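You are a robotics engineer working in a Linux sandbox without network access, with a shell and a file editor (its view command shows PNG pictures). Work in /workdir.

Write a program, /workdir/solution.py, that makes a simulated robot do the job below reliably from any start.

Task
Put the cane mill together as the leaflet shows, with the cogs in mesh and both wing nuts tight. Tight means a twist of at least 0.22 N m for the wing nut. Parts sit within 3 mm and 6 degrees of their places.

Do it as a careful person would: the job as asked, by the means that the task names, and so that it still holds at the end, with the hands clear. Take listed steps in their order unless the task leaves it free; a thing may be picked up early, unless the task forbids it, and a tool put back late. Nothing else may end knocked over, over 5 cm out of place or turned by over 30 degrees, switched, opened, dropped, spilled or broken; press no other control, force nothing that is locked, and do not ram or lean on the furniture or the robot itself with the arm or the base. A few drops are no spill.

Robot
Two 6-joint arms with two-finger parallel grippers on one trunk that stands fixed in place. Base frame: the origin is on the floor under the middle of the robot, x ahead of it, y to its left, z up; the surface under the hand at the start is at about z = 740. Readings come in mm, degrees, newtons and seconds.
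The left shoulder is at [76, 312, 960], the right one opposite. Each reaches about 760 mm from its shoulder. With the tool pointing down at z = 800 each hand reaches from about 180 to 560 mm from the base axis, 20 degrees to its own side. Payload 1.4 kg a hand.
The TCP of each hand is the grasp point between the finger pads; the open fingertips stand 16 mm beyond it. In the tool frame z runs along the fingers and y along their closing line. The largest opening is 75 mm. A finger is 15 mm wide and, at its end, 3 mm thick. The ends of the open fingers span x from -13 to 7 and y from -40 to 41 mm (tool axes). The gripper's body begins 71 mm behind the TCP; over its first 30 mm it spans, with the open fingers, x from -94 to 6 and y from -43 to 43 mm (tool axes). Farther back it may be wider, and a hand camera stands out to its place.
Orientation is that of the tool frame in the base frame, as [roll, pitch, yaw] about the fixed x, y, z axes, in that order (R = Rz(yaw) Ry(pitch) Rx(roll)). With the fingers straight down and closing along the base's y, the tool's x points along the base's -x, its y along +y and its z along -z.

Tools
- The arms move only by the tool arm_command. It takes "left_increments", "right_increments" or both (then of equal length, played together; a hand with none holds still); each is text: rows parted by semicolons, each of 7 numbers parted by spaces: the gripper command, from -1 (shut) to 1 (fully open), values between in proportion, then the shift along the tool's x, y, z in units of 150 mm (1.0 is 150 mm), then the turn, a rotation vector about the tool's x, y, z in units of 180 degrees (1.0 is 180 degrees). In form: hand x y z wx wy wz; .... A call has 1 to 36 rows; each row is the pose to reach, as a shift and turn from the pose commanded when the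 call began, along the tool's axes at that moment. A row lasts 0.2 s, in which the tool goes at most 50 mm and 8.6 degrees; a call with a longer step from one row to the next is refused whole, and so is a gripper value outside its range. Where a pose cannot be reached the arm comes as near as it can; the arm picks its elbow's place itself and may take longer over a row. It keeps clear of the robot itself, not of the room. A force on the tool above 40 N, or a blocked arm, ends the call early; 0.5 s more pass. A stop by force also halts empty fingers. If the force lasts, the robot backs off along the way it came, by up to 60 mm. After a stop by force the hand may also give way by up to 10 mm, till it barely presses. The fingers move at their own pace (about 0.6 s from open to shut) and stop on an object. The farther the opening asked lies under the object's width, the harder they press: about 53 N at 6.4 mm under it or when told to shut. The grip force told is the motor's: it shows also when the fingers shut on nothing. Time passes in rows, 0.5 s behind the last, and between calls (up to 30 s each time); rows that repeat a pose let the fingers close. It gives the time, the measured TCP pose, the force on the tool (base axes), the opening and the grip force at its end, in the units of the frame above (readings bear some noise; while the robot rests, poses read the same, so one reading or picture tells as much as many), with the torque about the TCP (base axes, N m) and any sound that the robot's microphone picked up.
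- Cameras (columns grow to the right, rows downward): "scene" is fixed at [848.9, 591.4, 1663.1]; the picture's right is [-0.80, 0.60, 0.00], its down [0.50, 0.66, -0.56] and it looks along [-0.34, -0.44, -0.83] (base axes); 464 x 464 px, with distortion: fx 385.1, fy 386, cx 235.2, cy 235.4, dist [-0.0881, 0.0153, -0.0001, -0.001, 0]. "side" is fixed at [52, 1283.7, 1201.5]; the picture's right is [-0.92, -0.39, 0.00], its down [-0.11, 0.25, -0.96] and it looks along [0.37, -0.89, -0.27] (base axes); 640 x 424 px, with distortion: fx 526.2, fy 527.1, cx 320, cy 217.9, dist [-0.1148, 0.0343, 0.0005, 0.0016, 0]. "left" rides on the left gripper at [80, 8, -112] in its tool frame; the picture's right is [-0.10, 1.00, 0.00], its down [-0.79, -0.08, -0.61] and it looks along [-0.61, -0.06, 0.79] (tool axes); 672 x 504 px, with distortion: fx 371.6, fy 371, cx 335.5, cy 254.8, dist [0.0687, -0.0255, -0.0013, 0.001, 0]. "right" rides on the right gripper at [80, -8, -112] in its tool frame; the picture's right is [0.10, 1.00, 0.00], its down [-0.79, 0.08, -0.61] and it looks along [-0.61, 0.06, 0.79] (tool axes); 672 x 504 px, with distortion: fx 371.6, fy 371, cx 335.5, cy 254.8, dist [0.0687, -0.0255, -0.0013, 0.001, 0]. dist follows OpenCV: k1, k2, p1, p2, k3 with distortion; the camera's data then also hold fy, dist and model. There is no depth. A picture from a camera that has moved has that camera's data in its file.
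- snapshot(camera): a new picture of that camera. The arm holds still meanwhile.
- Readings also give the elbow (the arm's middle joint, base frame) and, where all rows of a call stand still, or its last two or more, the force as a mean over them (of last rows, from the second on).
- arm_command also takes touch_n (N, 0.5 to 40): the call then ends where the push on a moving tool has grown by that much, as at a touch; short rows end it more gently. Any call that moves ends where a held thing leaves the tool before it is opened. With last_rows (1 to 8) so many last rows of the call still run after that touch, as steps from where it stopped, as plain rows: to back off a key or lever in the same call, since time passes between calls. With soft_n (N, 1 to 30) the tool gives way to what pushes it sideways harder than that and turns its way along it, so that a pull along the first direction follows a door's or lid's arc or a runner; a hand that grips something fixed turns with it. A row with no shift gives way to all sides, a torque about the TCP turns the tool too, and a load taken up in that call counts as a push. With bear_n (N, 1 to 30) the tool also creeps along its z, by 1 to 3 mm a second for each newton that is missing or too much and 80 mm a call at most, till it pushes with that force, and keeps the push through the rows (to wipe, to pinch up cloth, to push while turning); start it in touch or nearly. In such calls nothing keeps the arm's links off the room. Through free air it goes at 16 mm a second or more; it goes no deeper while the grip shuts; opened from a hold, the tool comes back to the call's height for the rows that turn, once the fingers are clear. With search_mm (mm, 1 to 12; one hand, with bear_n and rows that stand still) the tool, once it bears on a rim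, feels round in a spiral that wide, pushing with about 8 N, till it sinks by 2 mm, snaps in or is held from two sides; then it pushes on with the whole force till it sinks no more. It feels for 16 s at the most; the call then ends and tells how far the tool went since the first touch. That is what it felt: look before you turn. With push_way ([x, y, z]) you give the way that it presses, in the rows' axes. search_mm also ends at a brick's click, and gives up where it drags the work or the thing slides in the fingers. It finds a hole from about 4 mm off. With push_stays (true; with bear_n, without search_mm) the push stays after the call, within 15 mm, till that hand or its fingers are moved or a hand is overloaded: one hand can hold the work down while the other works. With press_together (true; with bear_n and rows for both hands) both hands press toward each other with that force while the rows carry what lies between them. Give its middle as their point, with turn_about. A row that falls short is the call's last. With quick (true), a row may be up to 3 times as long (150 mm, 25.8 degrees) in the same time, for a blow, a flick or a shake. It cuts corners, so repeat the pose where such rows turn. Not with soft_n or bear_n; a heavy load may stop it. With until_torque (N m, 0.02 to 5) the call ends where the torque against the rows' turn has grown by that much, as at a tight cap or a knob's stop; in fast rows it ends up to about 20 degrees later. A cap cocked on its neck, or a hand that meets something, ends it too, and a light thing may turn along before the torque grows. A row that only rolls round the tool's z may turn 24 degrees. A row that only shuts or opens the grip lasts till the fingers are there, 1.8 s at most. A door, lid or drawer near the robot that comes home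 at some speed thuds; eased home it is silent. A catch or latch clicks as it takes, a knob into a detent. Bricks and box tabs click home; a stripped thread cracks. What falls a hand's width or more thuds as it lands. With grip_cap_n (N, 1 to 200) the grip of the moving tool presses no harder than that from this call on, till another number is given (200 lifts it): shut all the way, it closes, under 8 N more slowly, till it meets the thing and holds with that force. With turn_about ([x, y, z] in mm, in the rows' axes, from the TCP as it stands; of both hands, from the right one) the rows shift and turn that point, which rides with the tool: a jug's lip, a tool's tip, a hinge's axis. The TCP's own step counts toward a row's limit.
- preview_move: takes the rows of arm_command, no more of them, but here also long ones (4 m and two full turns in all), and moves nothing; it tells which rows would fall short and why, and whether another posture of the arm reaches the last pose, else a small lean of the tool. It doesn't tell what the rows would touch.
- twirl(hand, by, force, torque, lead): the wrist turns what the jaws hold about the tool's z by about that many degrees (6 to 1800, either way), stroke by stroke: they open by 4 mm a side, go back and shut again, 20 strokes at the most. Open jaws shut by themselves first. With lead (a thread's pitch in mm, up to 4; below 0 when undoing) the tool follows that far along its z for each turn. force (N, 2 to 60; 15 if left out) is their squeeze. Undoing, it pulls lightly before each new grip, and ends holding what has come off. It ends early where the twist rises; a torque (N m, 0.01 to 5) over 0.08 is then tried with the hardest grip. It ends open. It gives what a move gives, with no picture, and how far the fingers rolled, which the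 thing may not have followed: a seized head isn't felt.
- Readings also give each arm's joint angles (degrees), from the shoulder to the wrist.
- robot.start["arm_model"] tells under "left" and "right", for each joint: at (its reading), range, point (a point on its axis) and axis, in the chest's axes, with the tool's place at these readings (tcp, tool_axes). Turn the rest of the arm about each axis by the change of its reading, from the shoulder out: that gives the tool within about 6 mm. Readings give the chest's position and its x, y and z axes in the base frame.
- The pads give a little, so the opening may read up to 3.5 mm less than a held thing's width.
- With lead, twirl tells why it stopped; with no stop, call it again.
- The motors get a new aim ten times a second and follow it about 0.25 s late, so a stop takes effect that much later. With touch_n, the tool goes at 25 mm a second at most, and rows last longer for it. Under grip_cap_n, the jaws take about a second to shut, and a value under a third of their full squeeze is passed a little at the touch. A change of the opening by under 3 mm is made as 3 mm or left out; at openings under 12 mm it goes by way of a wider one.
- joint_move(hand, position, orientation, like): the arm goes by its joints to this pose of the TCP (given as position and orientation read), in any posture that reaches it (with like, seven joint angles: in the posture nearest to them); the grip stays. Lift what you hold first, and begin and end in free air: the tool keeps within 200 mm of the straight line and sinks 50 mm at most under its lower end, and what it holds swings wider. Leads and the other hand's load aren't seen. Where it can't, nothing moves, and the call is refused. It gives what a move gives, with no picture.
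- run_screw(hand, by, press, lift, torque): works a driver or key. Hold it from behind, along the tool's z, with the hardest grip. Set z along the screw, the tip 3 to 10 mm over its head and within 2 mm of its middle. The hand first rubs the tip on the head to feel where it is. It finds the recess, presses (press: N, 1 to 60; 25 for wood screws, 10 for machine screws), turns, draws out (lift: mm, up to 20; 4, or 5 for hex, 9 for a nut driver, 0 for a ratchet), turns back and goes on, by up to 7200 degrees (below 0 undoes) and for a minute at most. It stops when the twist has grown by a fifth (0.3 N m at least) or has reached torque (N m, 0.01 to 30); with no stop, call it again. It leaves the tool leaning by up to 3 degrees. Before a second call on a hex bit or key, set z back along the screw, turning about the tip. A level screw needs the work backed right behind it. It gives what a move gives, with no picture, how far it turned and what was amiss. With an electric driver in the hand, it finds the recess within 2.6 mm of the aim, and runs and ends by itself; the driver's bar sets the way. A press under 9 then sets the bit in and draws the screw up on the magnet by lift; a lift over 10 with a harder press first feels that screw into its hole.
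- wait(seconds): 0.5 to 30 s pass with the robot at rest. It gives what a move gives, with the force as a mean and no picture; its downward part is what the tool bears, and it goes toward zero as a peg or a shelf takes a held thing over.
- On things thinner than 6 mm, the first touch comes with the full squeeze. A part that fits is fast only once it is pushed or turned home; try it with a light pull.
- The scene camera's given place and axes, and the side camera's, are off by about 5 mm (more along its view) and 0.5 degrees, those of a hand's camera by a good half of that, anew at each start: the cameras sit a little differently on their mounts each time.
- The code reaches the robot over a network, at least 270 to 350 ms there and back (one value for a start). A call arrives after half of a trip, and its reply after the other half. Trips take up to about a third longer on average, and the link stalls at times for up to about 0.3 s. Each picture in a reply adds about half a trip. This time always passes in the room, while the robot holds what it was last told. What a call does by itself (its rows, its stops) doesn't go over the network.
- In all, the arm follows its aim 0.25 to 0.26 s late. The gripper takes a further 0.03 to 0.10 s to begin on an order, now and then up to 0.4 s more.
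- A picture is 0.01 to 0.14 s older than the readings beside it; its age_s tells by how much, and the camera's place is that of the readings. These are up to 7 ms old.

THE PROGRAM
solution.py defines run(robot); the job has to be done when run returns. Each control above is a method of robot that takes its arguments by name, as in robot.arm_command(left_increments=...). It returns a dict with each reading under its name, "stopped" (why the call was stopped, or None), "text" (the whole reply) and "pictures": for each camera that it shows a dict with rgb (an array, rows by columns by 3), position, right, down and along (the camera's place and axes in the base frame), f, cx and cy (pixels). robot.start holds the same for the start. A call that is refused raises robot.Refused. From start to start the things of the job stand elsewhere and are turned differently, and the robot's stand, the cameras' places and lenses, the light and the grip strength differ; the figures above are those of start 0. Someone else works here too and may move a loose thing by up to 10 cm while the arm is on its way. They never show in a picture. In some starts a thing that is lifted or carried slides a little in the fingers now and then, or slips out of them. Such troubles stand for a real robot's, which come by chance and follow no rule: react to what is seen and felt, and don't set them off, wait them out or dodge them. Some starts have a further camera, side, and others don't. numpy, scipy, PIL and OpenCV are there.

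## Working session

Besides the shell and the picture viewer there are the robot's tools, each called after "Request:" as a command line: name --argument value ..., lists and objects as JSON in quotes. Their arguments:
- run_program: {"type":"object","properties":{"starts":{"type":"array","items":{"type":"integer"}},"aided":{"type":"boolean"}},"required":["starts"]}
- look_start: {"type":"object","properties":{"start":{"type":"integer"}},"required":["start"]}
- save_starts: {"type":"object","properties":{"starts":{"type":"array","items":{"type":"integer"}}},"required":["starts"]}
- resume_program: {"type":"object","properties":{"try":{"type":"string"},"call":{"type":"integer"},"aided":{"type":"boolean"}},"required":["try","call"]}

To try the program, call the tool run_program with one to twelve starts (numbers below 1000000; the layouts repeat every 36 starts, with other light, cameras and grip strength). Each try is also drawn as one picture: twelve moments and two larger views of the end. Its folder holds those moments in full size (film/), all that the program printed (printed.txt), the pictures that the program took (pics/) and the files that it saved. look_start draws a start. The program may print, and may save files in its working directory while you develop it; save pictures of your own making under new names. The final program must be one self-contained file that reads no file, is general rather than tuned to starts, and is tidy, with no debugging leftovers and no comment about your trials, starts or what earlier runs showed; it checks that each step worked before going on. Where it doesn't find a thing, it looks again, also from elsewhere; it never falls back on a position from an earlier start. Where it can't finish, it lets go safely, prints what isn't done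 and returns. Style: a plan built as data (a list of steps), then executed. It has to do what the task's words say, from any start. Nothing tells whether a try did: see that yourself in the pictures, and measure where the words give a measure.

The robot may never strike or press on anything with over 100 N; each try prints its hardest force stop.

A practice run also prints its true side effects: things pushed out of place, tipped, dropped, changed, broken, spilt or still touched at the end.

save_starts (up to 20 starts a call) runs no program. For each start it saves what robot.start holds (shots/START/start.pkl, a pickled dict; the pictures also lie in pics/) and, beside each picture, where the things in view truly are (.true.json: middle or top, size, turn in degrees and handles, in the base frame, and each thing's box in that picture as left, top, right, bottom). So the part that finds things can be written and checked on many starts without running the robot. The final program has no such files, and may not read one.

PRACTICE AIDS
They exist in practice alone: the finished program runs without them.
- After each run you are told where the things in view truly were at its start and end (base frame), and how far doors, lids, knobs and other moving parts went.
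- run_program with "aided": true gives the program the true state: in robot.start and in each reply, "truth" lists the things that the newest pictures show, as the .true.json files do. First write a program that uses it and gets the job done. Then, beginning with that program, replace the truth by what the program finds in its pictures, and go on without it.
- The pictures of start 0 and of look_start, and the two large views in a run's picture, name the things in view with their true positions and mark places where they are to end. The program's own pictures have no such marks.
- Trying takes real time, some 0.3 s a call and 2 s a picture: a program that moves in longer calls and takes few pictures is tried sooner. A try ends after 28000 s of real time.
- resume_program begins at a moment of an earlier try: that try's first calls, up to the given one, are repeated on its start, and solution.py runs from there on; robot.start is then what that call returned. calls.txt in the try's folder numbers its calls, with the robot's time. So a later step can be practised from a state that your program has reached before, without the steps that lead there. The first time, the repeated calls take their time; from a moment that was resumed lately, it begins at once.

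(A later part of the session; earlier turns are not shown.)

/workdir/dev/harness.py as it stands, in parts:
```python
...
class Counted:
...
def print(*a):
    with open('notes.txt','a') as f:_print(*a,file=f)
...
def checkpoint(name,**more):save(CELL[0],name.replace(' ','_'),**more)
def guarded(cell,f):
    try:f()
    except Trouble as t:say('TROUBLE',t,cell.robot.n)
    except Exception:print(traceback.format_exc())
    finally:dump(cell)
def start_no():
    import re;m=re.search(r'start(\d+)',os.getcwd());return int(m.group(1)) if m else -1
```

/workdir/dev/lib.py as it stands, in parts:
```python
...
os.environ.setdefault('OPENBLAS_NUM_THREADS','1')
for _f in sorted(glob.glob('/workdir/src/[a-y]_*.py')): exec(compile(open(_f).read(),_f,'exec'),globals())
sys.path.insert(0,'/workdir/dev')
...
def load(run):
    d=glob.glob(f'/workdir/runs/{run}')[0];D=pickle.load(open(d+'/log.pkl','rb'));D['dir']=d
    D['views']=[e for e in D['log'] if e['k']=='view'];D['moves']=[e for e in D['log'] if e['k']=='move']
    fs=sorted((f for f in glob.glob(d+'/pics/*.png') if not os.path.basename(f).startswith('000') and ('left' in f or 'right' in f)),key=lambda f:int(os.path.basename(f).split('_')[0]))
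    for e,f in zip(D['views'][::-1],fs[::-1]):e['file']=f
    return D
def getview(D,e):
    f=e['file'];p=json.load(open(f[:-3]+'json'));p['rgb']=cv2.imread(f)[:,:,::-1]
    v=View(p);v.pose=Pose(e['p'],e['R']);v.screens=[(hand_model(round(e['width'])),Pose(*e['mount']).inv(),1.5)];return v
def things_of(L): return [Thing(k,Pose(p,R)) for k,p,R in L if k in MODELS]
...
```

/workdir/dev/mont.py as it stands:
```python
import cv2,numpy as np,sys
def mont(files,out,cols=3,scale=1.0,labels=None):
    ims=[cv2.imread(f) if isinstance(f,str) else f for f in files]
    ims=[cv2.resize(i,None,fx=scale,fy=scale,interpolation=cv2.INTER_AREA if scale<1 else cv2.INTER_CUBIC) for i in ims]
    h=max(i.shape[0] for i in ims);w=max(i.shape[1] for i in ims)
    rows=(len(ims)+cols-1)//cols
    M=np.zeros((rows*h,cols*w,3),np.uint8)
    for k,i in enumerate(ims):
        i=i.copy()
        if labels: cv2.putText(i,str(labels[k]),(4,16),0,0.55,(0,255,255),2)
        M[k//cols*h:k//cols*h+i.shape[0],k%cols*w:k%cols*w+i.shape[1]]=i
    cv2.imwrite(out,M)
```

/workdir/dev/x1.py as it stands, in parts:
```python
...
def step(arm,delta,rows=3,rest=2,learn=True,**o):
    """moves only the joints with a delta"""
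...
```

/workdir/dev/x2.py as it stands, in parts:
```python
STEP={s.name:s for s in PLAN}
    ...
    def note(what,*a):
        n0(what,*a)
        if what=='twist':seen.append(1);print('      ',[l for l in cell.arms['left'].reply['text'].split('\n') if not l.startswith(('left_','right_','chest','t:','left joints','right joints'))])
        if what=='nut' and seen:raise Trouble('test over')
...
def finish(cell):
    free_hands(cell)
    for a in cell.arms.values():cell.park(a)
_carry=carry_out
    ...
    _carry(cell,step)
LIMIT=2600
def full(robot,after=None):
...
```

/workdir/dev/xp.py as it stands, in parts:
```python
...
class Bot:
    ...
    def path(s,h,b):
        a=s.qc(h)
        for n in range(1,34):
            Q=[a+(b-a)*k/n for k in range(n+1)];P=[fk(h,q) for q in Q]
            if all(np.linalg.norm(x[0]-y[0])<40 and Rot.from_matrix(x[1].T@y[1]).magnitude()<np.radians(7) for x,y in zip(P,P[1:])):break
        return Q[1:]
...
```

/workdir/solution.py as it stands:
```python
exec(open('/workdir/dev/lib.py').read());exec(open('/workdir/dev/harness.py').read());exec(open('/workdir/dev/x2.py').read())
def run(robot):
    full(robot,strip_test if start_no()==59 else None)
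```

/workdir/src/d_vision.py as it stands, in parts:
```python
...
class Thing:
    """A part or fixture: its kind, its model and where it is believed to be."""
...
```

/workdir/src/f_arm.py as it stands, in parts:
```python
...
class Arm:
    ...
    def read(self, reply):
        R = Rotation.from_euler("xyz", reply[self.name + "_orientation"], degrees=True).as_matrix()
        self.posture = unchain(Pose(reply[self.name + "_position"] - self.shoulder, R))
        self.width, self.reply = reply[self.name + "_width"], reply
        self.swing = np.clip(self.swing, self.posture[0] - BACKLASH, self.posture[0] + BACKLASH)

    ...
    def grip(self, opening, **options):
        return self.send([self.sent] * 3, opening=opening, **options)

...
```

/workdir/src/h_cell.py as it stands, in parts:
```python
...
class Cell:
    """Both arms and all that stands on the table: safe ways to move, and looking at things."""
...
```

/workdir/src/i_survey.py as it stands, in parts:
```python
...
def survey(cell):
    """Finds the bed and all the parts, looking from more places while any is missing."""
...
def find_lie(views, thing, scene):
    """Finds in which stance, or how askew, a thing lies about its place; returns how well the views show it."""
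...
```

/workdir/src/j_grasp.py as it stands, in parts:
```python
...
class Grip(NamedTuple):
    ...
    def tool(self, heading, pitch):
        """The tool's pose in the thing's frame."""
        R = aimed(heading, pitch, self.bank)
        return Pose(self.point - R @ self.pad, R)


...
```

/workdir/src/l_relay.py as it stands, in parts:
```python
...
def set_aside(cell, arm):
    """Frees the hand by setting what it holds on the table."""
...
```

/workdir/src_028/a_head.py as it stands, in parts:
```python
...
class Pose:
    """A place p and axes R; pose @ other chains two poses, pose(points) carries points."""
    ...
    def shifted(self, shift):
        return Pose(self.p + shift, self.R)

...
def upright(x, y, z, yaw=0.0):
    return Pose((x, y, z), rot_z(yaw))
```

```bash
cd /workdir; cat src/l_relay.py src/m_nut.py src/y_plan.py
```

```text
# ------------------------------------------------------------- setting a part down on the way

def set_down(cell, arm, goal):
    """Carries the held thing to the goal on the table and lets go of it there."""
    thing = arm.held
    goal = goal.shifted(UP * (TABLE - goal(thing.model.corners)[:, 2].min()))
    tool = goal @ arm.grasp.inv()
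    cell.make_way(arm, [tool])
    cell.go(arm, cell.way_out(arm, tool.shifted(UP * 40)))
    arm.slide(tool.shifted(UP * 14), 50, learn=False)
    arm.slide(tool.shifted(UP * -2), 15, push=Push(-1.5 * UP), learn=False)
    note("down", goal)
    let_go(cell, arm, goal)
    if goal.tilt > 3:
        rests = examine(cell, thing)
    else:
        rests = pin_down(cell.picture(arm), thing, cell.besides(thing), 8, 8, DEPTHS) > 0.3
    note("rests", rests, thing.pose.minus(goal))
    if not rests:
        raise Lost(thing, "has not stayed where it was set down")


def set_aside(cell, arm):
    """Frees the hand by setting what it holds on the table."""
    thing = arm.held
    for stance in STANCES[thing.kind]:
        for pose in resting_places(cell, thing, stance, 360):
            tool = pose @ arm.grasp.inv()
            if arm.room(tool) > 3 and cell.clearances(arm, [arm.posture_for(tool)], cell.besides(thing), 75)[0] > 0:
                return set_down(cell, arm, pose)


def plan_shoves(cell, arm, thing):
    """Poses of the shut hand, each with the shift by which it would push the thing to more room, best first."""
    others, skin, ways = cell.besides(thing), thing.pose(thing.model.skin(4)), []
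    middle, low, high = skin.mean(0), skin[:, 2].min(), skin[:, 2].max()
    outward = np.degrees(np.arctan2(*(middle - arm.shoulder)[1::-1]))
    for way, length in itertools.product(range(0, 360, 20), (25, 60)):
        shift = rot_z(way)[:, 0] * length
        gaps = [least_gap(skin + share * shift, others) for share in np.linspace(0, 1, 5)]
        if min(gaps) > min(gaps[0], 4) - 2 and (skin + shift)[:, 0].min() > NEAR_EDGE + 25:
            too_far = max(norm((middle + shift - arm.shoulder)[:2]) - 440, 0)
            ways.append((min(gaps[-1], 40) - 0.4 * too_far + cell.dice.uniform(0, 6), way, length))
    for _, way, length in sorted(ways, reverse=True):
        along, across, _ = ((skin - middle) @ rot_z(way)).T
        for aside, level, back in itertools.product((0, 0.6, -0.6), (8, 0.8 * (high - low)), (12, 30)):
            behind = along[np.abs(across - aside * across.max()) < 7].min(initial=0) - back
            tip = middle * (1, 1, 0) + rot_z(way) @ (behind, aside * across.max(), low + level)
            shift = rot_z(way)[:, 0] * (length + back - 5)
            for swing, pitch in itertools.product((0, 40, -40, 80, -80), (0, 15, 30, 45)):
                R = aimed(outward + swing, pitch)
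                yield Pose(tip - R @ END, R), shift


def shove(cell, thing):
    """Pushes a thing that no hand can take toward free table nearer by, and looks how it lies then."""
    arm, others = cell.nearest(thing.pose.p), cell.besides(thing)
    for pose, shift in plan_shoves(cell, arm, thing):
        ends = [pose.shifted(move) for move in (0 * UP, 20 * UP, 45 * UP, shift / 2, shift, shift + 45 * UP)]
        if all(arm.room(end) > 1 and cell.clearances(arm, [arm.posture_for(end)], things, 0)[0] > 2.5
               for end, things in zip(ends, [cell.things] * 3 + [others] * 3)):
            break
    else:
        raise Lost(thing, "lies so that no hand gets at it")
    note("shove", thing.pose.p, pose.p, shift)
    cell.go(arm, cell.way_out(arm, ends[2]), opening=0)
    for end in (ends[1], ends[0], ends[4], ends[4].shifted(-8 * shift / norm(shift)), ends[5]):
        arm.slide(end, 25, learn=False)
    thing.pose = thing.pose.shifted(shift * (1 - 10 / norm(shift)))
    if not examine(cell, thing):
        raise Lost(thing, "has not gone where it was pushed")


def fit_part(cell, step):
    """Builds in a part of the step's kind. One that has been dropped is taken first."""
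    for _ in range(10):
        things = sorted(cell.loose(step.kind), key=lambda thing: thing.pose.p[0])
        for thing in things:
            if in_place(cell, step, thing):
                seat, period = cell.bed.pose @ step.place, PERIODS.get(thing.kind, 1)
                thing.seat = seat @ upright(0, 0, 0, period * round((thing.pose.yaw - seat.yaw) / period))
                if thing.kind in LANDMARKS:
                    thing.pose = upright(*(thing.pose.p + seat.p)[:2] / 2, seat.p[2], thing.pose.yaw)
                return thing
        strays = [thing for thing in things if thing.pose.tilt > 10 or thing.pose.p[2] > TABLE + 12]
        hold = plan_carry(cell, step, strays or things[:3])
        if not hold:
            shove(cell, (strays or things)[0])
            continue
        note("plan", hold.final, hold.arm.name, hold.cost, (hold.goal @ hold.tool).R[:, 2] * 10, hold.grip.point)
        seize(cell, hold)
        lift(cell, hold.arm)
        note("took", hold.arm.width, np.array(hold.arm.reply[hold.arm.name + "_wrist_force"]), hold.arm.grasp.inv().p - hold.tool.p)
        checkpoint(step.name + "_held", goal=hold.goal)
        if hold.final:
            put(cell, hold.arm, step, hold.goal)
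        else:
            set_down(cell, hold.arm, hold.goal)
    raise Trouble(f"the {step.kind} cannot be brought to its place")


def fit_crank(cell, step):
    """Builds in the crank, turned as the square end of the drive roller stands."""
    roller = cell.built[step.onto[0]]
    find_square(cell, roller)
    spin = upright(0, 0, 0, wrap(roller.pose.yaw - cell.bed.pose.yaw, 90))
    roller.seat = Pose(roller.seat.p, rot_z(roller.pose.yaw))
    return fit_part(cell, step._replace(place=step.place @ spin))


# ------------------------------------------------------------------- turning a part in its place

def find_turn(views, thing, scene, spins):
    """Fits a thing that may have turned about its axis by one of these angles; returns how well it shows."""
    start, found = thing.pose, []
    for spin in spins:
        thing.pose = start @ upright(0, 0, 0, spin)
        fit(views, [thing], scene, {thing: loose(0.6, 0.6, 1, 0, 0, 8)}, (6, 4, 3, 2, 1.5, 1))
        found.append((edge_support(views, thing, scene)[0] - 0.0005 * abs(spin), thing.pose))
        if found[-1][0] > 0.6:
            break
    support, thing.pose = best_of(found)
    return support


def square_up(cell, step):
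    """Looks how a part that is built in is turned, and turns it till it stands as the leaflet shows."""
    thing, riders = cell.built[step.onto[0]], [cell.built[name] for name in step.onto[1:]]
    seat, period = cell.bed.pose @ step.place, PERIODS[step.kind]
    spins = sorted(range(-min(period // 2, 60), min(period // 2, 60) + 1, 3 if period > 180 else 15), key=abs)
    for count, swing in enumerate((0, 30, -30, 15, -15, 0)):
        before = thing.pose
        view = cell.face(cell.arms[step.hands[0]], thing.pose(thing.model.middle), 230, 20, swing)
        support = find_turn([view], thing, cell.besides(*riders), spins)
        angle = wrap(seat.yaw - thing.pose.yaw, period)
        note("square", support, angle)
        if support < 0.3:
            thing.pose = before
            continue
        for rider in riders:
            rider.pose = thing.pose @ before.inv() @ rider.pose
        if abs(angle) < (3 if step.kind == "post" else 1.4 + 0.6 * count):
            return thing
        hold = cheapest(Planner(cell, thing, step).hold(arm, thing.pose, thing.pose) for arm in cell.arms.values())
        if not hold:
            break
        arm = hold.arm
        seize(cell, hold)
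        angle = wrap(seat.yaw - (arm.tool @ arm.grasp).yaw, period)
        arm.follow(arm.arc(arm.tool, thing.pose.p, angle, 15), learn=False)
        let_go(cell, arm, Pose(thing.pose.p, rot_z((arm.tool @ arm.grasp).yaw)))
    raise Trouble(f"the {step.kind} does not stand square")


# ---------------------------------------------------------------------- tightening a wing nut
# The hand cannot stand upright over a rod. It leans and goes round the rod, stroke by stroke.

SWEEP, THREAD = 130.0, 1.25             # degrees of the longest stroke; mm per turn
NUT_GAPE, NUT_SQUEEZE = 58.0, 16.0      # the light grip gives way if the nut seats in a quick stroke
WING_PLAY = 23.0                        # degrees that the wings can turn between fingers that hold the hub
SEATED, TIGHT = 0.3, 0.5                # N m as read, with friction: the twist that ends a stroke, and the last one


def stroke_length(wings, near_seat):
    """How far before its end a stroke begins, given how far before that end the wings point.

    Where the fingers cannot lie along the wings, they shut so that they drive the nut on, or,
    near its seat, on the ends of the wings.
    """
    wings = (wings - 30) % 180 + 30
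    return wings if wings < SWEEP else wings - 84 if near_seat else SWEEP


def tighten(cell, step):
    """Runs a wing nut down its rod, and twists it until it is tight."""
    arm, nut, axis = cell.arms[step.hands[0]], cell.built[step.onto[0]], cell.bed.pose(step.place.p)
    middle = np.degrees(np.arctan2(*(axis - arm.shoulder)[1::-1]))
    last, near_seat = middle - SWEEP / 2, False

    def height():
        return nut.pose.p[2] - axis[2]

    def hand(heading, rise=0.0):
        return upright(*axis, heading) @ Grip((0, 0, max(height() + 8.5, 10) + rise), 0, TIP).tool(0, pitch)

    def heading():
        return wrap(arm.tool.yaw + 180)

    def first():
        return last + stroke_length(nut.pose.yaw - last, near_seat)

    def twist():
        return arm.reply[arm.name + "_moment"][2]

    def go_round(goal, pace, **options):
        return arm.follow(arm.arc(hand(heading()), axis, goal - heading(), pace), learn=False, **options)

    def look():
        nut.pose = upright(*axis[:2], nut.pose.p[2], nut.pose.yaw)
        support = find_turn(cell.look(arm), nut, cell.things, (0, 15, 30, -15, 50, 70, 90, -40, -65))
        note("nut", support, nut.pose.p - axis, nut.pose.yaw, heading(), arm.tool(TIP) - axis)
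        if support < 0.15:
            arm.slide(hand(middle, 30), 50, learn=False)
            raise Lost(nut, "is not to be seen on its rod")

    def stroke():
        """Turns the gripped nut to the end of the sweep; tells whether it has come to resist."""
        start, ahead = heading(), wrap(nut.pose.yaw - heading(), 180)
        ahead = ahead if arm.width > 39 else np.clip(ahead, -WING_PLAY, WING_PLAY)
        stopped = go_round(last, 14 if near_seat else 55, until_torque=SEATED, quick=not near_seat)
        nut.pose = upright(*nut.pose.p + UP * (heading() - start) * THREAD / 360, heading() + ahead)
        note("stroke", start, ahead, heading(), arm.width, twist() * 100, stopped and stopped[20:70])
        return "torque" in (stopped or "") or twist() > TIGHT

    def holds_twist():
        arm.slacken()
        arm.grip(0, grip_cap_n=200)
        start = heading()
        for asked in np.arange(0.6, 2.5, 0.25) * TIGHT:
            arm.press(Push(twist=-asked))
            note("twist", asked * 100, heading(), arm.width, (arm.sent - arm.posture - arm.bias)[3:], np.array(arm.reply[arm.name + "_moment"]) * 100, np.array(arm.reply[arm.name + "_wrist_force"]))
            if start - heading() > 12 or arm.width < 13:
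                break
            if twist() > TIGHT:
                return True
        return False

    for pitch in range(15, 37, 2):
        if min(arm.room(hand(last + turned, 5)) for turned in (0, SWEEP)) > 6:
            break
    note("pitch", pitch, last)
    cell.other(arm).watching = False
    cell.make_way(arm, [hand(last + turned) for turned in (0, SWEEP / 2, SWEEP)])
    cell.go(arm, hand(middle, 35), opening=NUT_GAPE, rest=2)
    look()
    arm.slide(hand(middle), 30, learn=False)
    for _ in range(36):
        go_round(first(), 70, quick=True, rest=2)
        look()
        near_seat = near_seat or height() < 1.5
        if abs(first() - heading()) > 5:
            go_round(first(), 60)
        if abs(hand(0)(TIP)[2] - arm.tool(TIP)[2]) > 3:
            arm.sink(TIP, hand(0)(TIP)[2], 25)
        arm.grip(0, grip_cap_n=NUT_SQUEEZE)
        note("gripped", arm.width)
        askew = 19 < arm.width < 39
        resists = askew or stroke()
        near_seat, tight = near_seat or resists, resists and not askew and height() < 4 and holds_twist()
        arm.slacken(NUT_GAPE)
        if tight:
            break
    go_round(middle, 70)
    arm.slide(hand(middle, 35), 50, learn=False)
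    if not tight:
        raise Trouble("the wing nut does not get tight")
    return nut


# ---------------------------------------------------------------------------------- the plan

LEFT, MIDDLE, RIGHT = HOLES
LEFT_ROD, RIGHT_ROD = RODS
PLAN = [
    Step("strainer", fit_part, "strainer", upright(*RECESS, -9.8), 9.8, let_go=4),
    Step("left lower bush", fit_part, "bush", upright(LEFT, 0, -10.5), 10.5, let_go=4),
    Step("middle lower bush", fit_part, "bush", upright(MIDDLE, 0, -10.5), 10.5, let_go=4),
    Step("right lower bush", fit_part, "bush", upright(RIGHT, 0, -10.5), 10.5, let_go=4),
    Step("right post", fit_part, "post", upright(RIGHT_ROD, 0, 0), 114),
    Step("left post", fit_part, "post", upright(LEFT_ROD, 0, 0), 114),
    Step("right roller", fit_part, "side roller", upright(RIGHT, 0, -7.2, 15), 14.7, ("right lower bush",)),
    Step("drive roller", fit_part, "drive roller", upright(MIDDLE, 0, -7.2), 14.7, ("middle lower bush",), via=(-9, 0, 0)),
    Step("left roller", fit_part, "side roller", upright(LEFT, 0, -7.2, 15), 14.7, ("left lower bush",), via=(-7, 0, 0)),
    Step("left post square", square_up, "post", upright(LEFT_ROD, 0, 0), onto=("left post",), hands=("left",)),
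    Step("right post square", square_up, "post", upright(RIGHT_ROD, 0, 0), onto=("right post",), hands=("right",)),
    Step("guide", fit_part, "guide", upright(26, -44, 0), 10),
    Step("beam", fit_part, "beam", upright(0, 0, 82), 32, via=(0, 0, 56)),
    Step("right wing nut", fit_part, "wing nut", upright(RIGHT_ROD, 0, 107.5, 160), 6.5, twist=90, hands=("right",)),
    Step("right wing nut tight", tighten, "wing nut", upright(RIGHT_ROD, 0, 100), onto=("right wing nut",), hands=("right",)),
    Step("left wing nut", fit_part, "wing nut", upright(LEFT_ROD, 0, 107.5, 115), 6.5, twist=90, hands=("left",)),
    Step("left wing nut tight", tighten, "wing nut", upright(LEFT_ROD, 0, 100), onto=("left wing nut",), hands=("left",)),
    Step("right upper bush", fit_part, "bush", upright(RIGHT, 0, 89.5), 15.5, ("right roller", "beam"), let_go=4),
    Step("middle upper bush", fit_part, "bush", upright(MIDDLE, 0, 89.5), 48.5, ("drive roller", "beam"), let_go=4),
    Step("left upper bush", fit_part, "bush", upright(LEFT, 0, 89.5), 15.5, ("left roller", "beam"), let_go=4),
    Step("crank", fit_crank, "crank", upright(MIDDLE, 0, 123.3), 14.7, ("drive roller",)),
    Step("crank square", square_up, "crank", upright(MIDDLE, 0, 123.3), onto=("crank",), hands=("right",)),
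    Step("grip", fit_part, "grip", upright(PIN, 0, 131.5), 31, ("crank",)),
    Step("crank still square", square_up, "crank", upright(MIDDLE, 0, 123.3), onto=("crank", "grip"), hands=("right",)),
]


def undone(cell):
    return [step for step in PLAN if step.name not in cell.built]


def carry_out(cell, step):
    """Tries one step. After a trouble it frees the hands; a step whose part has gone astray counts as not done."""
    try:
        find_missing(cell)
        cell.built[step.name] = step.work(cell, step)
    except (Trouble, cell.robot.Refused) as trouble:
        print(f"{step.name}: {trouble}")
        if isinstance(trouble, Lost):
            cell.things.remove(trouble.thing)
            cell.missing.append(trouble.thing)
            cell.built = {name: thing for name, thing in cell.built.items() if thing is not trouble.thing}
        free_hands(cell)


def assemble(cell):
    """Works through the plan, always at its first step that is not done."""
    tries = collections.Counter()
    while undone(cell):
        step = undone(cell)[0]
        tries[step.name] += 1
        if tries[step.name] > 7:
            raise Trouble(f"the step '{step.name}' keeps failing")
        note(step.name)
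        carry_out(cell, step)
        checkpoint(step.name)


def free_hands(cell):
    for arm in cell.arms.values():
        with contextlib.suppress(Trouble, cell.robot.Refused):
            if arm.held:
                set_aside(cell, arm)
            cell.withdraw(arm)


def run(robot):
    cell = Cell(robot)
    try:
        survey(cell)
        assemble(cell)
    except (Trouble, robot.Refused, ArithmeticError, ValueError) as trouble:
        print(f"Giving up: {trouble}")
    free_hands(cell)
    for arm in cell.arms.values():
        with contextlib.suppress(Trouble, robot.Refused):
            cell.park(arm)
    print("Not done: " + ", ".join(step.name for step in undone(cell)) if undone(cell) else "The cane mill is together.")
```

```bash
cd /workdir/dev; cat t2.py; echo ------; cat t6.py; echo ------; cat fake.py; echo -----; cat ed.py lg.py; ls /tmp/*.py; python3 -c "import pyflakes" ; python3 --version; ls ../runs | tail -12
```

```text
from lib import *
import time
INV=[('side roller',3,6),('post',2,0),('beam',1,0),('guide',1,0),('crank',1,0),('grip',1,0),('strainer',1,0),('bush',6,0),('wing nut',2,0)]
for s in map(int,sys.argv[2:]):
    D=load(f'{sys.argv[1]}_start{s}');bed=Thing('bed',Pose(*D['bed']));T=truth(s,bed.pose);V=[getview(D,e) for e in D["views"][:16]];S=[bed];o=[];t0=time.time()
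    S.append(Thing('leaflet',colour_peaks(V,'leaflet',Pose(),S)[0]))
    for k,n,z in INV:
        F=detect(V,k,upright(0,0,z),S,n);S+=F;o.append(k[:4])
        for f in F:
            c=[t for t in T if t.kind[-4:]==k[-4:]]
            if c:
                t=min(c,key=lambda t:norm(t.pose.p-f.pose.p));e=norm(t.pose.p-f.pose.p);y=wrap(t.pose.yaw-f.pose.yaw,PERIODS.get(k,.01))
                o.append('%.0f%s'%(100*f.support,'' if e<10 and abs(y)<6 else '!%.0f/%.0f'%(e,y)))
            else:o.append('%.0f(%.0f,%.0f,%.0f)'%(100*f.support,*f.pose.p[:2],f.pose.yaw))
        if len(F)<n:o.append('MISS')
    print(s,round(time.time()-t0),*o)

------
from fake import *
os.chdir('/tmp')
exec(open('/workdir/dev/harness.py').read());exec(open('/workdir/dev/x2.py').read());print=_print
FRICTION*=1e-6;STIFFNESS*=50
c=Cell(Counted(Fake(4)));c.bed=Thing('bed',upright(520,40,774,-90));c.things=[c.bed]+truth(4)+[Thing('wing nut',upright(330,-300-60*k,740,50*k)) for k in (0,1)];L,R=c.arms.values()
for a in (L,R):a.bias*=0;c.go(a,Pose((370,400*a.side,970),aimed(0,5)))
import lib;lib.pin_down=lambda *a:1;lib.fit=lambda *a:0;lib.find_slide=lambda *a:0;lib.note=note;lib.checkpoint=checkpoint;lib.edge_support=lambda *a:(.7,99);lib.confirmation=lambda *a:.7;lib.search=lambda *a:0
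_g=Arm.grip
def grip(s,o,**k):_g(s,W[0] if o==0 else o)
Arm.grip=grip;W=[0];_t=seize
def seize(c,h):W[0]=h.grip.width;_t(c,h)
lib.seize=seize
_f=Arm.follow
def follow(s,*a,**k):
    r=_f(s,*a,**k)
    return 'x'*20+'torque' if 'until_torque' in k and not k['quick'] else r
Arm.follow=follow
Arm.press=lambda s,p:s.reply.update({s.name+"_moment":[0,0,-p.twist]}) if p.twist else s.sink(TIP,s.tool(TIP)[2]-4)
I=list(map(int,sys.argv[1:]))
for i,st in enumerate(PLAN[:max(I)+1]):
    if i in I:steps(c,st.name,st.name)
    elif st.work is fit_part:t=c.loose(st.kind)[0];t.seat=t.pose=c.bed.pose@st.place;c.built[st.name]=t
if 'crank' in c.built:
    c.built['crank'].pose=c.built['crank'].pose@upright(0,0,0,12);square_up(c,STEP['crank square'])
free_hands(c)
------
"""a kinematic stand-in for the robot, for dry runs"""
from lib import *
class Fake:
    class Refused(Exception):pass
    def __init__(s,n):
        s.start=pickle.load(open(f'/workdir/shots/{n}/start.pkl','rb'));s.r=dict(s.start);s.rows=0;s.calls=0
        s.cmd={h:Pose(s.r[h+'_position'],Rotation.from_euler('xyz',s.r[h+'_orientation'],degrees=True).as_matrix()) for h in('left','right')}
    def arm_command(s,**a):
        for h in s.cmd:
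            if h+'_increments' in a:
                rows=np.array([r.split() for r in a[h+'_increments'].split(';')],float);s.rows+=len(rows);s.calls+=1
                P=[Pose(r[1:4]*150,turn(r[4:]*180)) for r in rows]
                for x,y in zip([Pose()]+P,P):
                    d=y.minus(x)/(3 if a.get('quick') else 1);assert norm(d[:3])<50 and norm(d[3:])<8.6
                s.cmd[h]=s.cmd[h]@P[-1];s.r[h+'_position']=list(s.cmd[h].p);s.r[h+'_orientation']=Rotation.from_matrix(s.cmd[h].R).as_euler('xyz',degrees=True);s.r[h+'_width']=(rows[-1,0]+1)*37.5
        s.r.update(stopped=None,text='');return dict(s.r)
    def snapshot(s,camera): return dict(s.r)

    def joint_move(s,hand,position,orientation,like):
        s.cmd[hand]=Pose(position,Rotation.from_euler('xyz',orientation,degrees=True).as_matrix());s.r[hand+'_position']=position;s.r[hand+'_orientation']=orientation;return dict(s.r)
-----
import os;os.chdir('/workdir')
def sub(f,a,b,n=1):
    s=open(f).read();assert s.count(a)>=1,(f,a);open(f,'w').write(s.replace(a,b,n))
def between(f,a,b,new):
    s=open(f).read();i=s.index(a);j=s.index(b,i) if b else len(s);open(f,'w').write(s[:i]+new+s[j:])
from lib import *
D=load(sys.argv[1]);a,b=int(sys.argv[2]),int(sys.argv[3]);B=Pose(*D['bed'])
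np.set_printoptions(precision=1)
for e in D['log']:
    if a<=e['call']<=b:
        if e['k']=='view':print(e['call'],'view',os.path.basename(e['file']),e['caller'][-2:])
        else:print(e['call'],round(e['t']),e['arm'][0],e['caller'][-2:],e['rows'],'at',B.inv()(e['tool']),'w',e['width'],'lead',e['sent']-e['q'],'bias',e['bias'],'F',np.array(e['force']),*[t[:60] for t in e['text']])
/tmp/b1.py
/tmp/b2.py
/tmp/b3.py
/tmp/bias.py
/tmp/c1.py
/tmp/d1.py
/tmp/e1.py
/tmp/e2.py
/tmp/e3.py
/tmp/e4.py
/tmp/e5.py
/tmp/e6.py
/tmp/e7.py
/tmp/g1.py
/tmp/g2.py
/tmp/lf.py
/tmp/m1.py
/tmp/m2.py
/tmp/p1.py
/tmp/p2.py
/tmp/p3.py
/tmp/p4.py
/tmp/p5.py
/tmp/p6.py
/tmp/p7.py
/tmp/q.py
/tmp/r1.py
/tmp/s1.py
/tmp/s2.py
/tmp/w1.py
/tmp/w2.py
/tmp/w3.py
/tmp/w4.py
/tmp/z1.py
/tmp/z2.py
Python 3.13.15
024_start69
025_start59
026_start59
027_start59
028_start15
028_start2
028_start21
028_start28
028_start49
028_start59
028_start66
028_start8Traceback (most recent call last):
  File "<string>", line 1, in <module>
    import pyflakes
ModuleNotFoundError: No module named 'pyflakes'
```

```bash
cd /workdir/dev; cat > build.py <<'EOF'
"""build.py clean | dev 'run body' : writes /workdir/solution.py"""
import glob,re,sys,ast,builtins
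src='\n\n\n'.join(open(f).read().strip('\n') for f in sorted(glob.glob('/workdir/src/[a-y]_*.py')))+'\n'
if sys.argv[1]=='clean':
    src=re.sub(r'(?m)^ +(note|checkpoint)\(.*\n','',src)
else:
    src+='\nimport glob,os,json\n'+open('/workdir/dev/harness.py').read()+'\n'+open('/workdir/dev/x2.py').read()+'\n'+open('/workdir/dev/x3.py').read()+'\ndef run(robot):\n    '+sys.argv[2]+'\n'
tree=ast.parse(src);out=sys.argv[3] if len(sys.argv)>3 else '/workdir/solution.py'
open(out,'w').write(src)
if sys.argv[1]=='clean':
    stores=set(dir(builtins));loads=set();attrs=set()
    for n in ast.walk(tree):
        if isinstance(n,ast.Name):(loads if isinstance(n.ctx,ast.Load) else stores).add(n.id)
        elif isinstance(n,(ast.FunctionDef,ast.ClassDef)):stores.add(n.name)
        elif isinstance(n,ast.arg):stores.add(n.arg)
        elif isinstance(n,ast.alias):stores.add((n.asname or n.name).split('.')[0])
        elif isinstance(n,ast.ExceptHandler) and n.name:stores.add(n.name)
        elif isinstance(n,ast.Attribute):attrs.add(n.attr)
    print('undefined',loads-stores);print('never used',stores-loads-attrs-set(dir(builtins)))
    for f in ast.walk(tree):
        if isinstance(f,ast.FunctionDef):
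            S={n.id for n in ast.walk(f) if isinstance(n,ast.Name) and isinstance(n.ctx,ast.Store)}|{a.arg for a in f.args.args};L={n.id for n in ast.walk(f) if isinstance(n,ast.Name) and isinstance(n.ctx,ast.Load)}
            if S-L-{'_','self'}:print('unused in',f.name,S-L-{'_','self'})
    print('long lines',[(i+1,len(l)) for i,l in enumerate(src.split('\n')) if len(l)>128])
print(len(src.split('\n')),'lines')
EOF
cat > x3.py <<'EOF'
def drop_test(robot,names,limit=1500):
    """lets go of parts on the way, and sees whether they are found and taken again"""
    cell=Cell(Counted(robot));rng=np.random.default_rng(start_no());G=globals();want=[None];_follow=Arm.follow;_put=put
    class Enough(Exception):pass
    def follow(s,postures,*a,**k):
        who=traceback.extract_stack(limit=2)[0].name
        if s.held and want[0] and who==want[0]:
            want[0]=None;n=max(1,int(len(postures)*rng.uniform(*((.3,1) if who=='slide' else (.05,.8)))))
            _follow(s,postures[:n],learn=False);note('LETTING FALL',s.held.kind,(s.tool@s.grasp).p);h,s.held=s.held,None
            s.grip(s.width+5);s.held=h;s.grip(0)
        return _follow(s,postures,*a,**k)
    Arm.follow=follow
    def put2(cell,arm,step,seat):
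        if step.name in ('strainer','left lower bush','middle lower bush','right lower bush','right post','left post','guide'):return _put(cell,arm,step,seat)
        if want[0]:cell.go(arm,(seat.shifted(UP*80))@arm.grasp.inv())
        set_aside(cell,arm);raise Enough
    G['put']=put2
    def work():
        survey(cell);checkpoint('survey')
        for name in names:
            want[0]='travel' if rng.random()<.75 else 'slide'
            try:
                for _ in range(5):
                    if name in cell.built or max(r.reply['t'] for r in cell.arms.values())>limit:break
                    note(name);_carry(cell,STEP[name]._replace(onto=(),work=fit_part))
                    checkpoint(name)
            except Enough:note('ENOUGH',name)
            cell.missing=[]
        finish(cell)
    guarded(cell,work)
EOF
sed -i 's/^LIMIT=2600/LIMIT=3600/' x2.py
python3 build.py clean x /tmp/clean.py
(timeout 500 python3 t2.py 028 2 8 2>&1 | tail -5) &
cat > /tmp/f1.py <<'EOF'
import sys;sys.path.insert(0,'/workdir/dev')
from lib import *
import time,lib
lib.note=lambda *a:print(*[np.round(x,2) if not isinstance(x,str) else x for x in a])
D=load('028_start2');bed=Thing('bed',Pose(*D['bed']));E={e['call']:e for e in D['views']}
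for calls in ((149,151),(195,199)):
    V=[getview(D,E[c]) for c in calls];print([(k,p) for k,p,R in E[calls[1]]['things'] if k=='bush'])
    t=[t for t in things_of(E[calls[1]]['things']) if t.kind=='bush'][0];t0=time.time()
    t.pose=upright(*t.pose.p[:2],740)
    print(find_lie(V,t,[bed]),time.time()-t0)
EOF
python3 /tmp/f1.py; wait
```

```text
undefined set()
never used {'on_level', '__matmul__', 'run', '_', '__call__'}
unused in edges {'eye'}
unused in balls {'tool'}
long lines [(309, 132), (310, 130), (1251, 129), (1253, 131)]
2352 lines
[('bush', array([376.81, 331.52, 759.12]))]
examined bush [0.42 0.75] [375.36 327.39 762.7 ] 179.73 [-0. -0. -1.] [0.36 0.74 1.  ] [  0.41   0.75 179.  ] [ 0.38  0.68 67.  ] [ 0.36  0.69 67.  ]
0.42264153472740723 3.6859071254730225
[('bush', array([863.13, 632.45, 759.11])), ('bush', array([510.87,  61.02, 773.12])), ('bush', array([406.73, 329.1 , 759.09])), ('bush', array([845.83, 623.03, 738.66]))]
examined bush [0.16 0.14] [857.52 636.43 737.03] 83.23 [ 0.43 -0.89  0.12] [ 0.1   0.15 67.  ] [ 0.1   0.13 67.  ] [ 0.09  0.13 67.  ] [ 0.09  0.13 67.  ]
0.16340884895794186 2.340378999710083
2 18 side 72!3/-7 55 50 post 66 62 beam 85 guid 69 cran 72 grip 58!546/0 stra 60 bush 72 60 58 53 50 36 wing 59(421,-353,-93) 55(419,-252,89)
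8 19 side 73!3/-7 54!4/11 49 post 58 MISS beam 88 guid 78 cran 58 grip 71 stra 59 bush 70 68 66 60 56 48 wing 63(339,-252,66) 52(467,-347,72)
```

```bash
cd /workdir/dev; sed -i 's/if t.kind==.bush.\]\[0\]/if t.kind=="bush"][-2 if calls[0]>150 else 0]/' /tmp/f1.py; python3 /tmp/f1.py | tail -2
python3 build.py dev "T={100:['strainer','left lower bush','middle lower bush','right lower bush'],101:['right roller','right post','guide','left lower bush'],102:['right wing nut','crank','grip','left wing nut'],103:['beam','drive roller','right wing nut','left lower bush']}
    drop_test(robot,T[start_no()]) if start_no() in T else full(robot)"; tail -5 ../solution.py
```

```text
examined bush [0.41 0.64] [392.43 331.81 748.69] 66.87 [0.92 0.04 0.39] [ 0.4   0.63 67.  ] [ 0.39  0.61 73.  ] [ 0.36  0.63 75.  ] [ 0.28  0.53 90.  ]
0.4105066641836604 4.406838893890381
2528 lines
    guarded(cell,work)

def run(robot):
    T={100:['strainer','left lower bush','middle lower bush','right lower bush'],101:['right roller','right post','guide','left lower bush'],102:['right wing nut','crank','grip','left wing nut'],103:['beam','drive roller','right wing nut','left lower bush']}
    drop_test(robot,T[start_no()]) if start_no() in T else full(robot)
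```

Request:
run_program --starts '[100,101,102,103]'

```text
start 100: the program ran to its end; ended at 168 s after 66 calls; force stops 0; side effects: yd mill strainer is still touched; picture: runs/029_start100/film.png
truly, at the start (base frame, mm): brass bush middle [385.0, 271.0, 749.0], turned -107.0 degrees; brass bush middle [432.0, 349.0, 749.0], turned -63.0 degrees; brass bush middle [597.0, 369.0, 749.0], turned -97.0 degrees; brass bush middle [433.0, 437.0, 749.0], turned -111.0 degrees; brass bush middle [527.0, 435.0, 749.0], turned -53.0 degrees; brass bush middle [648.0, 450.0, 749.0], turned -112.0 degrees; long drive roller middle [570.0, 253.0, 819.0], turned -103.0 degrees; side roller middle [485.0, 273.0, 803.0], turned -103.0 degrees; side roller middle [656.0, 234.0, 803.0], turned -103.0 degrees; mill post middle [524.0, 360.0, 781.0], turned -77.0 degrees; mill post middle [607.0, 510.0, 781.0], turned -102.0 degrees; green top beam middle [571.0, -185.0, 749.0], turned 1.0 degrees; cane guide middle [637.0, -360.0, 771.0], turned -80.0 degrees; juice strainer middle [492.0, -349.0, 752.0], turned -84.0 degrees; red crank middle [501.0, -243.0, 761.0], turned -3.0 degrees; crank grip middle [513.0, -455.0, 763.0], turned -118.0 degrees
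truly, at the end (base frame, mm): brass bush middle [385.0, 271.0, 749.0], turned -107.0 degrees; brass bush middle [432.0, 349.0, 749.0], turned -63.0 degrees; brass bush middle [597.0, 369.0, 749.0], turned -97.0 degrees; brass bush middle [433.0, 437.0, 749.0], turned -111.0 degrees; brass bush middle [527.0, 435.0, 749.0], turned -53.0 degrees; brass bush middle [648.0, 450.0, 749.0], turned -112.0 degrees; long drive roller middle [570.0, 253.0, 819.0], turned -103.0 degrees; side roller middle [485.0, 273.0, 803.0], turned -103.0 degrees; side roller middle [656.0, 234.0, 803.0], turned -103.0 degrees; mill post middle [524.0, 360.0, 781.0], turned -77.0 degrees; mill post middle [607.0, 510.0, 781.0], turned -102.0 degrees; green top beam middle [571.0, -185.0, 749.0], turned 1.0 degrees; cane guide middle [637.0, -360.0, 771.0], turned -80.0 degrees; juice strainer middle [477.0, -348.0, 797.0], turned -84.0 degrees; red crank middle [501.0, -243.0, 761.0], turned -3.0 degrees; crank grip middle [513.0, -455.0, 763.0], turned -118.0 degrees

start 101: the program ran to its end; ended at 254 s after 97 calls; force stops 0; side effects: yd mill roller1 is still touched; picture: runs/029_start101/film.png
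truly, at the start (base frame, mm): brass bush middle [501.0, 360.0, 749.0], turned -115.0 degrees; brass bush middle [437.0, 362.0, 749.0], turned -111.0 degrees; brass bush middle [572.0, 372.0, 749.0], turned -88.0 degrees; brass bush middle [452.0, 439.0, 749.0], turned -72.0 degrees; brass bush middle [524.0, 433.0, 749.0], turned -77.0 degrees; brass bush middle [664.0, 418.0, 749.0], turned -56.0 degrees; long drive roller middle [501.0, 268.0, 819.0], turned -96.0 degrees; side roller middle [414.0, 278.0, 803.0], turned -96.0 degrees; side roller middle [589.0, 259.0, 803.0], turned -96.0 degrees; mill post middle [393.0, 481.0, 781.0], turned -64.0 degrees; mill post middle [647.0, 480.0, 781.0], turned -107.0 degrees; green top beam middle [580.0, -150.0, 749.0], turned 4.0 degrees; cane guide middle [672.0, -352.0, 771.0], turned -59.0 degrees; juice strainer middle [462.0, -245.0, 752.0], turned -85.0 degrees; red crank middle [585.0, -250.0, 761.0], turned 16.0 degrees; crank grip middle [550.0, -401.0, 763.0], turned -80.0 degrees
truly, at the end (base frame, mm): brass bush middle [501.0, 360.0, 749.0], turned -115.0 degrees; brass bush middle [437.0, 362.0, 749.0], turned -111.0 degrees; brass bush middle [572.0, 372.0, 749.0], turned -88.0 degrees; brass bush middle [452.0, 439.0, 749.0], turned -72.0 degrees; brass bush middle [524.0, 433.0, 749.0], turned -77.0 degrees; brass bush middle [664.0, 418.0, 749.0], turned -56.0 degrees; long drive roller middle [501.0, 268.0, 819.0], turned -96.0 degrees; side roller middle [412.0, 278.0, 849.0], turned -96.0 degrees; side roller middle [589.0, 259.0, 803.0], turned -96.0 degrees; mill post middle [393.0, 481.0, 781.0], turned -64.0 degrees; mill post middle [647.0, 480.0, 781.0], turned -107.0 degrees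; green top beam middle [580.0, -150.0, 749.0], turned 4.0 degrees; cane guide middle [672.0, -352.0, 771.0], turned -59.0 degrees; juice strainer middle [462.0, -245.0, 752.0], turned -85.0 degrees; red crank middle [585.0, -250.0, 761.0], turned 16.0 degrees; crank grip middle [550.0, -401.0, 763.0], turned -80.0 degrees

start 102: the program ran to its end; ended at 130 s after 50 calls; force stops 0; side effects: yd mill nut2 is still touched; picture: runs/029_start102/film.png
truly, at the start (base frame, mm): brass bush middle [497.0, 352.0, 749.0], turned -57.0 degrees; brass bush middle [578.0, 307.0, 749.0], turned -99.0 degrees; brass bush middle [552.0, 374.0, 749.0], turned -78.0 degrees; brass bush middle [410.0, 443.0, 749.0], turned -125.0 degrees; brass bush middle [625.0, 331.0, 749.0], turned -92.0 degrees; brass bush middle [673.0, 424.0, 749.0], turned -52.0 degrees; long drive roller middle [488.0, 235.0, 819.0], turned -90.0 degrees; side roller middle [400.0, 235.0, 803.0], turned -90.0 degrees; side roller middle [576.0, 235.0, 803.0], turned -90.0 degrees; mill post middle [524.0, 496.0, 781.0], turned -115.0 degrees; mill post middle [576.0, 426.0, 781.0], turned -90.0 degrees; green top beam middle [557.0, -154.0, 749.0], turned -7.0 degrees; cane guide middle [718.0, -244.0, 771.0], turned -80.0 degrees; juice strainer middle [498.0, -367.0, 752.0], turned -62.0 degrees; red crank middle [565.0, -266.0, 761.0], turned 1.0 degrees; crank grip middle [683.0, -368.0, 763.0], turned -57.0 degrees
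truly, at the end (base frame, mm): brass bush middle [497.0, 352.0, 749.0], turned -57.0 degrees; brass bush middle [578.0, 307.0, 749.0], turned -99.0 degrees; brass bush middle [552.0, 374.0, 749.0], turned -78.0 degrees; brass bush middle [410.0, 443.0, 749.0], turned -125.0 degrees; brass bush middle [625.0, 331.0, 749.0], turned -92.0 degrees; brass bush middle [673.0, 424.0, 749.0], turned -52.0 degrees; long drive roller middle [488.0, 235.0, 819.0], turned -90.0 degrees; side roller middle [400.0, 235.0, 803.0], turned -90.0 degrees; side roller middle [576.0, 235.0, 803.0], turned -90.0 degrees; mill post middle [524.0, 496.0, 781.0], turned -115.0 degrees; mill post middle [576.0, 426.0, 781.0], turned -90.0 degrees; green top beam middle [557.0, -154.0, 749.0], turned -7.0 degrees; cane guide middle [718.0, -244.0, 771.0], turned -80.0 degrees; juice strainer middle [498.0, -367.0, 752.0], turned -62.0 degrees; red crank middle [565.0, -266.0, 761.0], turned 1.0 degrees; crank grip middle [683.0, -368.0, 763.0], turned -57.0 degrees

start 103: the program ran to its end; ended at 170 s after 64 calls; force stops 0; side effects: yd mill beam is still touched; picture: runs/029_start103/film.png
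truly, at the start (base frame, mm): brass bush middle [413.0, 364.0, 749.0], turned -61.0 degrees; brass bush middle [541.0, 353.0, 749.0], turned -100.0 degrees; brass bush middle [619.0, 362.0, 749.0], turned -81.0 degrees; brass bush middle [442.0, 462.0, 749.0], turned -98.0 degrees; brass bush middle [473.0, 401.0, 749.0], turned -111.0 degrees; brass bush middle [713.0, 408.0, 749.0], turned -64.0 degrees; long drive roller middle [518.0, 285.0, 819.0], turned -85.0 degrees; side roller middle [430.0, 279.0, 803.0], turned -85.0 degrees; side roller middle [606.0, 292.0, 803.0], turned -85.0 degrees; mill post middle [500.0, 456.0, 781.0], turned -109.0 degrees; mill post middle [594.0, 516.0, 781.0], turned -112.0 degrees; green top beam middle [526.0, -163.0, 749.0], turned 9.0 degrees; cane guide middle [683.0, -366.0, 771.0], turned -116.0 degrees; juice strainer middle [566.0, -277.0, 752.0], turned -77.0 degrees; red crank middle [449.0, -238.0, 761.0], turned 1.0 degrees; crank grip middle [557.0, -406.0, 763.0], turned -51.0 degrees
truly, at the end (base frame, mm): brass bush middle [413.0, 364.0, 749.0], turned -61.0 degrees; brass bush middle [541.0, 353.0, 749.0], turned -100.0 degrees; brass bush middle [619.0, 362.0, 749.0], turned -81.0 degrees; brass bush middle [442.0, 462.0, 749.0], turned -98.0 degrees; brass bush middle [473.0, 401.0, 749.0], turned -111.0 degrees; brass bush middle [713.0, 408.0, 749.0], turned -64.0 degrees; long drive roller middle [518.0, 285.0, 819.0], turned -85.0 degrees; side roller middle [430.0, 279.0, 803.0], turned -85.0 degrees; side roller middle [606.0, 292.0, 803.0], turned -85.0 degrees; mill post middle [500.0, 456.0, 781.0], turned -109.0 degrees; mill post middle [594.0, 516.0, 781.0], turned -112.0 degrees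; green top beam middle [497.0, -150.0, 792.0], turned 9.0 degrees; cane guide middle [683.0, -366.0, 771.0], turned -116.0 degrees; juice strainer middle [566.0, -277.0, 752.0], turned -77.0 degrees; red crank middle [449.0, -238.0, 761.0], turned 1.0 degrees; crank grip middle [557.0, -406.0, 763.0], turned -51.0 degrees
```

```bash
cd /workdir/runs; for s in 100 101 102 103; do echo == $s; tail -15 029_start$s/notes.txt; done
```

```text
== 100
  File "solution.py", line 2338, in carry_out
    cell.built[step.name] = step.work(cell, step)
                            ~~~~~~~~~^^^^^^^^^^^^
  File "solution.py", line 2132, in fit_part
    checkpoint(step.name + "_held", goal=hold.goal)
    ~~~~~~~~~~^^^^^^^^^^^^^^^^^^^^^^^^^^^^^^^^^^^^^
  File "solution.py", line 2458, in checkpoint
    def checkpoint(name,**more):save(CELL[0],name.replace(' ','_'),**more)
                                ~~~~^^^^^^^^^^^^^^^^^^^^^^^^^^^^^^^^^^^^^^
  File "solution.py", line 2430, in save
    pickle.dump(dict(call=cell.robot.n,built={k:T.index(t) for k,t in cell.built.items()},things=[{k:_pk(v) for k,v in t.__dict__.items() if k!='model' and not isinstance(v,Thing)} for t in T],arms=A,more={k:_pk(v) for k,v in more.items()}),open(f'cp_{name}.pkl','wb'))
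    ~~~~~~~~~~~^^^^^^^^^^^^^^^^^^^^^^^^^^^^^^^^^^^^^^^^^^^^^^^^^^^^^^^^^^^^^^^^^^^^^^^^^^^^^^^^^^^^^^^^^^^^^^^^^^^^^^^^^^^^^^^^^^^^^^^^^^^^^^^^^^^^^^^^^^^^^^^^^^^^^^^^^^^^^^^^^^^^^^^^^^^^^^^^^^^^^^^^^^^^^^^^^^^^^^^^^^^^^^^^^^^^^^^^^^^^^^^^^^^^^^^^^^^^^^^^^^^^^^^^^^^^^^
_pickle.PicklingError: Can't pickle <class '<run_path>.Pose'>: import of module '<run_path>' failed

real 232 cpu 44 MB 376
== 101
  File "solution.py", line 2338, in carry_out
    cell.built[step.name] = step.work(cell, step)
                            ~~~~~~~~~^^^^^^^^^^^^
  File "solution.py", line 2132, in fit_part
    checkpoint(step.name + "_held", goal=hold.goal)
    ~~~~~~~~~~^^^^^^^^^^^^^^^^^^^^^^^^^^^^^^^^^^^^^
  File "solution.py", line 2458, in checkpoint
    def checkpoint(name,**more):save(CELL[0],name.replace(' ','_'),**more)
                                ~~~~^^^^^^^^^^^^^^^^^^^^^^^^^^^^^^^^^^^^^^
  File "solution.py", line 2430, in save
    pickle.dump(dict(call=cell.robot.n,built={k:T.index(t) for k,t in cell.built.items()},things=[{k:_pk(v) for k,v in t.__dict__.items() if k!='model' and not isinstance(v,Thing)} for t in T],arms=A,more={k:_pk(v) for k,v in more.items()}),open(f'cp_{name}.pkl','wb'))
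    ~~~~~~~~~~~^^^^^^^^^^^^^^^^^^^^^^^^^^^^^^^^^^^^^^^^^^^^^^^^^^^^^^^^^^^^^^^^^^^^^^^^^^^^^^^^^^^^^^^^^^^^^^^^^^^^^^^^^^^^^^^^^^^^^^^^^^^^^^^^^^^^^^^^^^^^^^^^^^^^^^^^^^^^^^^^^^^^^^^^^^^^^^^^^^^^^^^^^^^^^^^^^^^^^^^^^^^^^^^^^^^^^^^^^^^^^^^^^^^^^^^^^^^^^^^^^^^^^^^^^^^^^^
_pickle.PicklingError: Can't pickle <class '<run_path>.Pose'>: import of module '<run_path>' failed

real 357 cpu 71 MB 372
== 102
  File "solution.py", line 2338, in carry_out
    cell.built[step.name] = step.work(cell, step)
                            ~~~~~~~~~^^^^^^^^^^^^
  File "solution.py", line 2132, in fit_part
    checkpoint(step.name + "_held", goal=hold.goal)
    ~~~~~~~~~~^^^^^^^^^^^^^^^^^^^^^^^^^^^^^^^^^^^^^
  File "solution.py", line 2458, in checkpoint
    def checkpoint(name,**more):save(CELL[0],name.replace(' ','_'),**more)
                                ~~~~^^^^^^^^^^^^^^^^^^^^^^^^^^^^^^^^^^^^^^
  File "solution.py", line 2430, in save
    pickle.dump(dict(call=cell.robot.n,built={k:T.index(t) for k,t in cell.built.items()},things=[{k:_pk(v) for k,v in t.__dict__.items() if k!='model' and not isinstance(v,Thing)} for t in T],arms=A,more={k:_pk(v) for k,v in more.items()}),open(f'cp_{name}.pkl','wb'))
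    ~~~~~~~~~~~^^^^^^^^^^^^^^^^^^^^^^^^^^^^^^^^^^^^^^^^^^^^^^^^^^^^^^^^^^^^^^^^^^^^^^^^^^^^^^^^^^^^^^^^^^^^^^^^^^^^^^^^^^^^^^^^^^^^^^^^^^^^^^^^^^^^^^^^^^^^^^^^^^^^^^^^^^^^^^^^^^^^^^^^^^^^^^^^^^^^^^^^^^^^^^^^^^^^^^^^^^^^^^^^^^^^^^^^^^^^^^^^^^^^^^^^^^^^^^^^^^^^^^^^^^^^^^
_pickle.PicklingError: Can't pickle <class '<run_path>.Pose'>: import of module '<run_path>' failed

real 184 cpu 34 MB 361
== 103
  File "solution.py", line 2338, in carry_out
    cell.built[step.name] = step.work(cell, step)
                            ~~~~~~~~~^^^^^^^^^^^^
  File "solution.py", line 2132, in fit_part
    checkpoint(step.name + "_held", goal=hold.goal)
    ~~~~~~~~~~^^^^^^^^^^^^^^^^^^^^^^^^^^^^^^^^^^^^^
  File "solution.py", line 2458, in checkpoint
    def checkpoint(name,**more):save(CELL[0],name.replace(' ','_'),**more)
                                ~~~~^^^^^^^^^^^^^^^^^^^^^^^^^^^^^^^^^^^^^^
  File "solution.py", line 2430, in save
    pickle.dump(dict(call=cell.robot.n,built={k:T.index(t) for k,t in cell.built.items()},things=[{k:_pk(v) for k,v in t.__dict__.items() if k!='model' and not isinstance(v,Thing)} for t in T],arms=A,more={k:_pk(v) for k,v in more.items()}),open(f'cp_{name}.pkl','wb'))
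    ~~~~~~~~~~~^^^^^^^^^^^^^^^^^^^^^^^^^^^^^^^^^^^^^^^^^^^^^^^^^^^^^^^^^^^^^^^^^^^^^^^^^^^^^^^^^^^^^^^^^^^^^^^^^^^^^^^^^^^^^^^^^^^^^^^^^^^^^^^^^^^^^^^^^^^^^^^^^^^^^^^^^^^^^^^^^^^^^^^^^^^^^^^^^^^^^^^^^^^^^^^^^^^^^^^^^^^^^^^^^^^^^^^^^^^^^^^^^^^^^^^^^^^^^^^^^^^^^^^^^^^^^^
_pickle.PicklingError: Can't pickle <class '<run_path>.Pose'>: import of module '<run_path>' failed

real 244 cpu 45 MB 367
```

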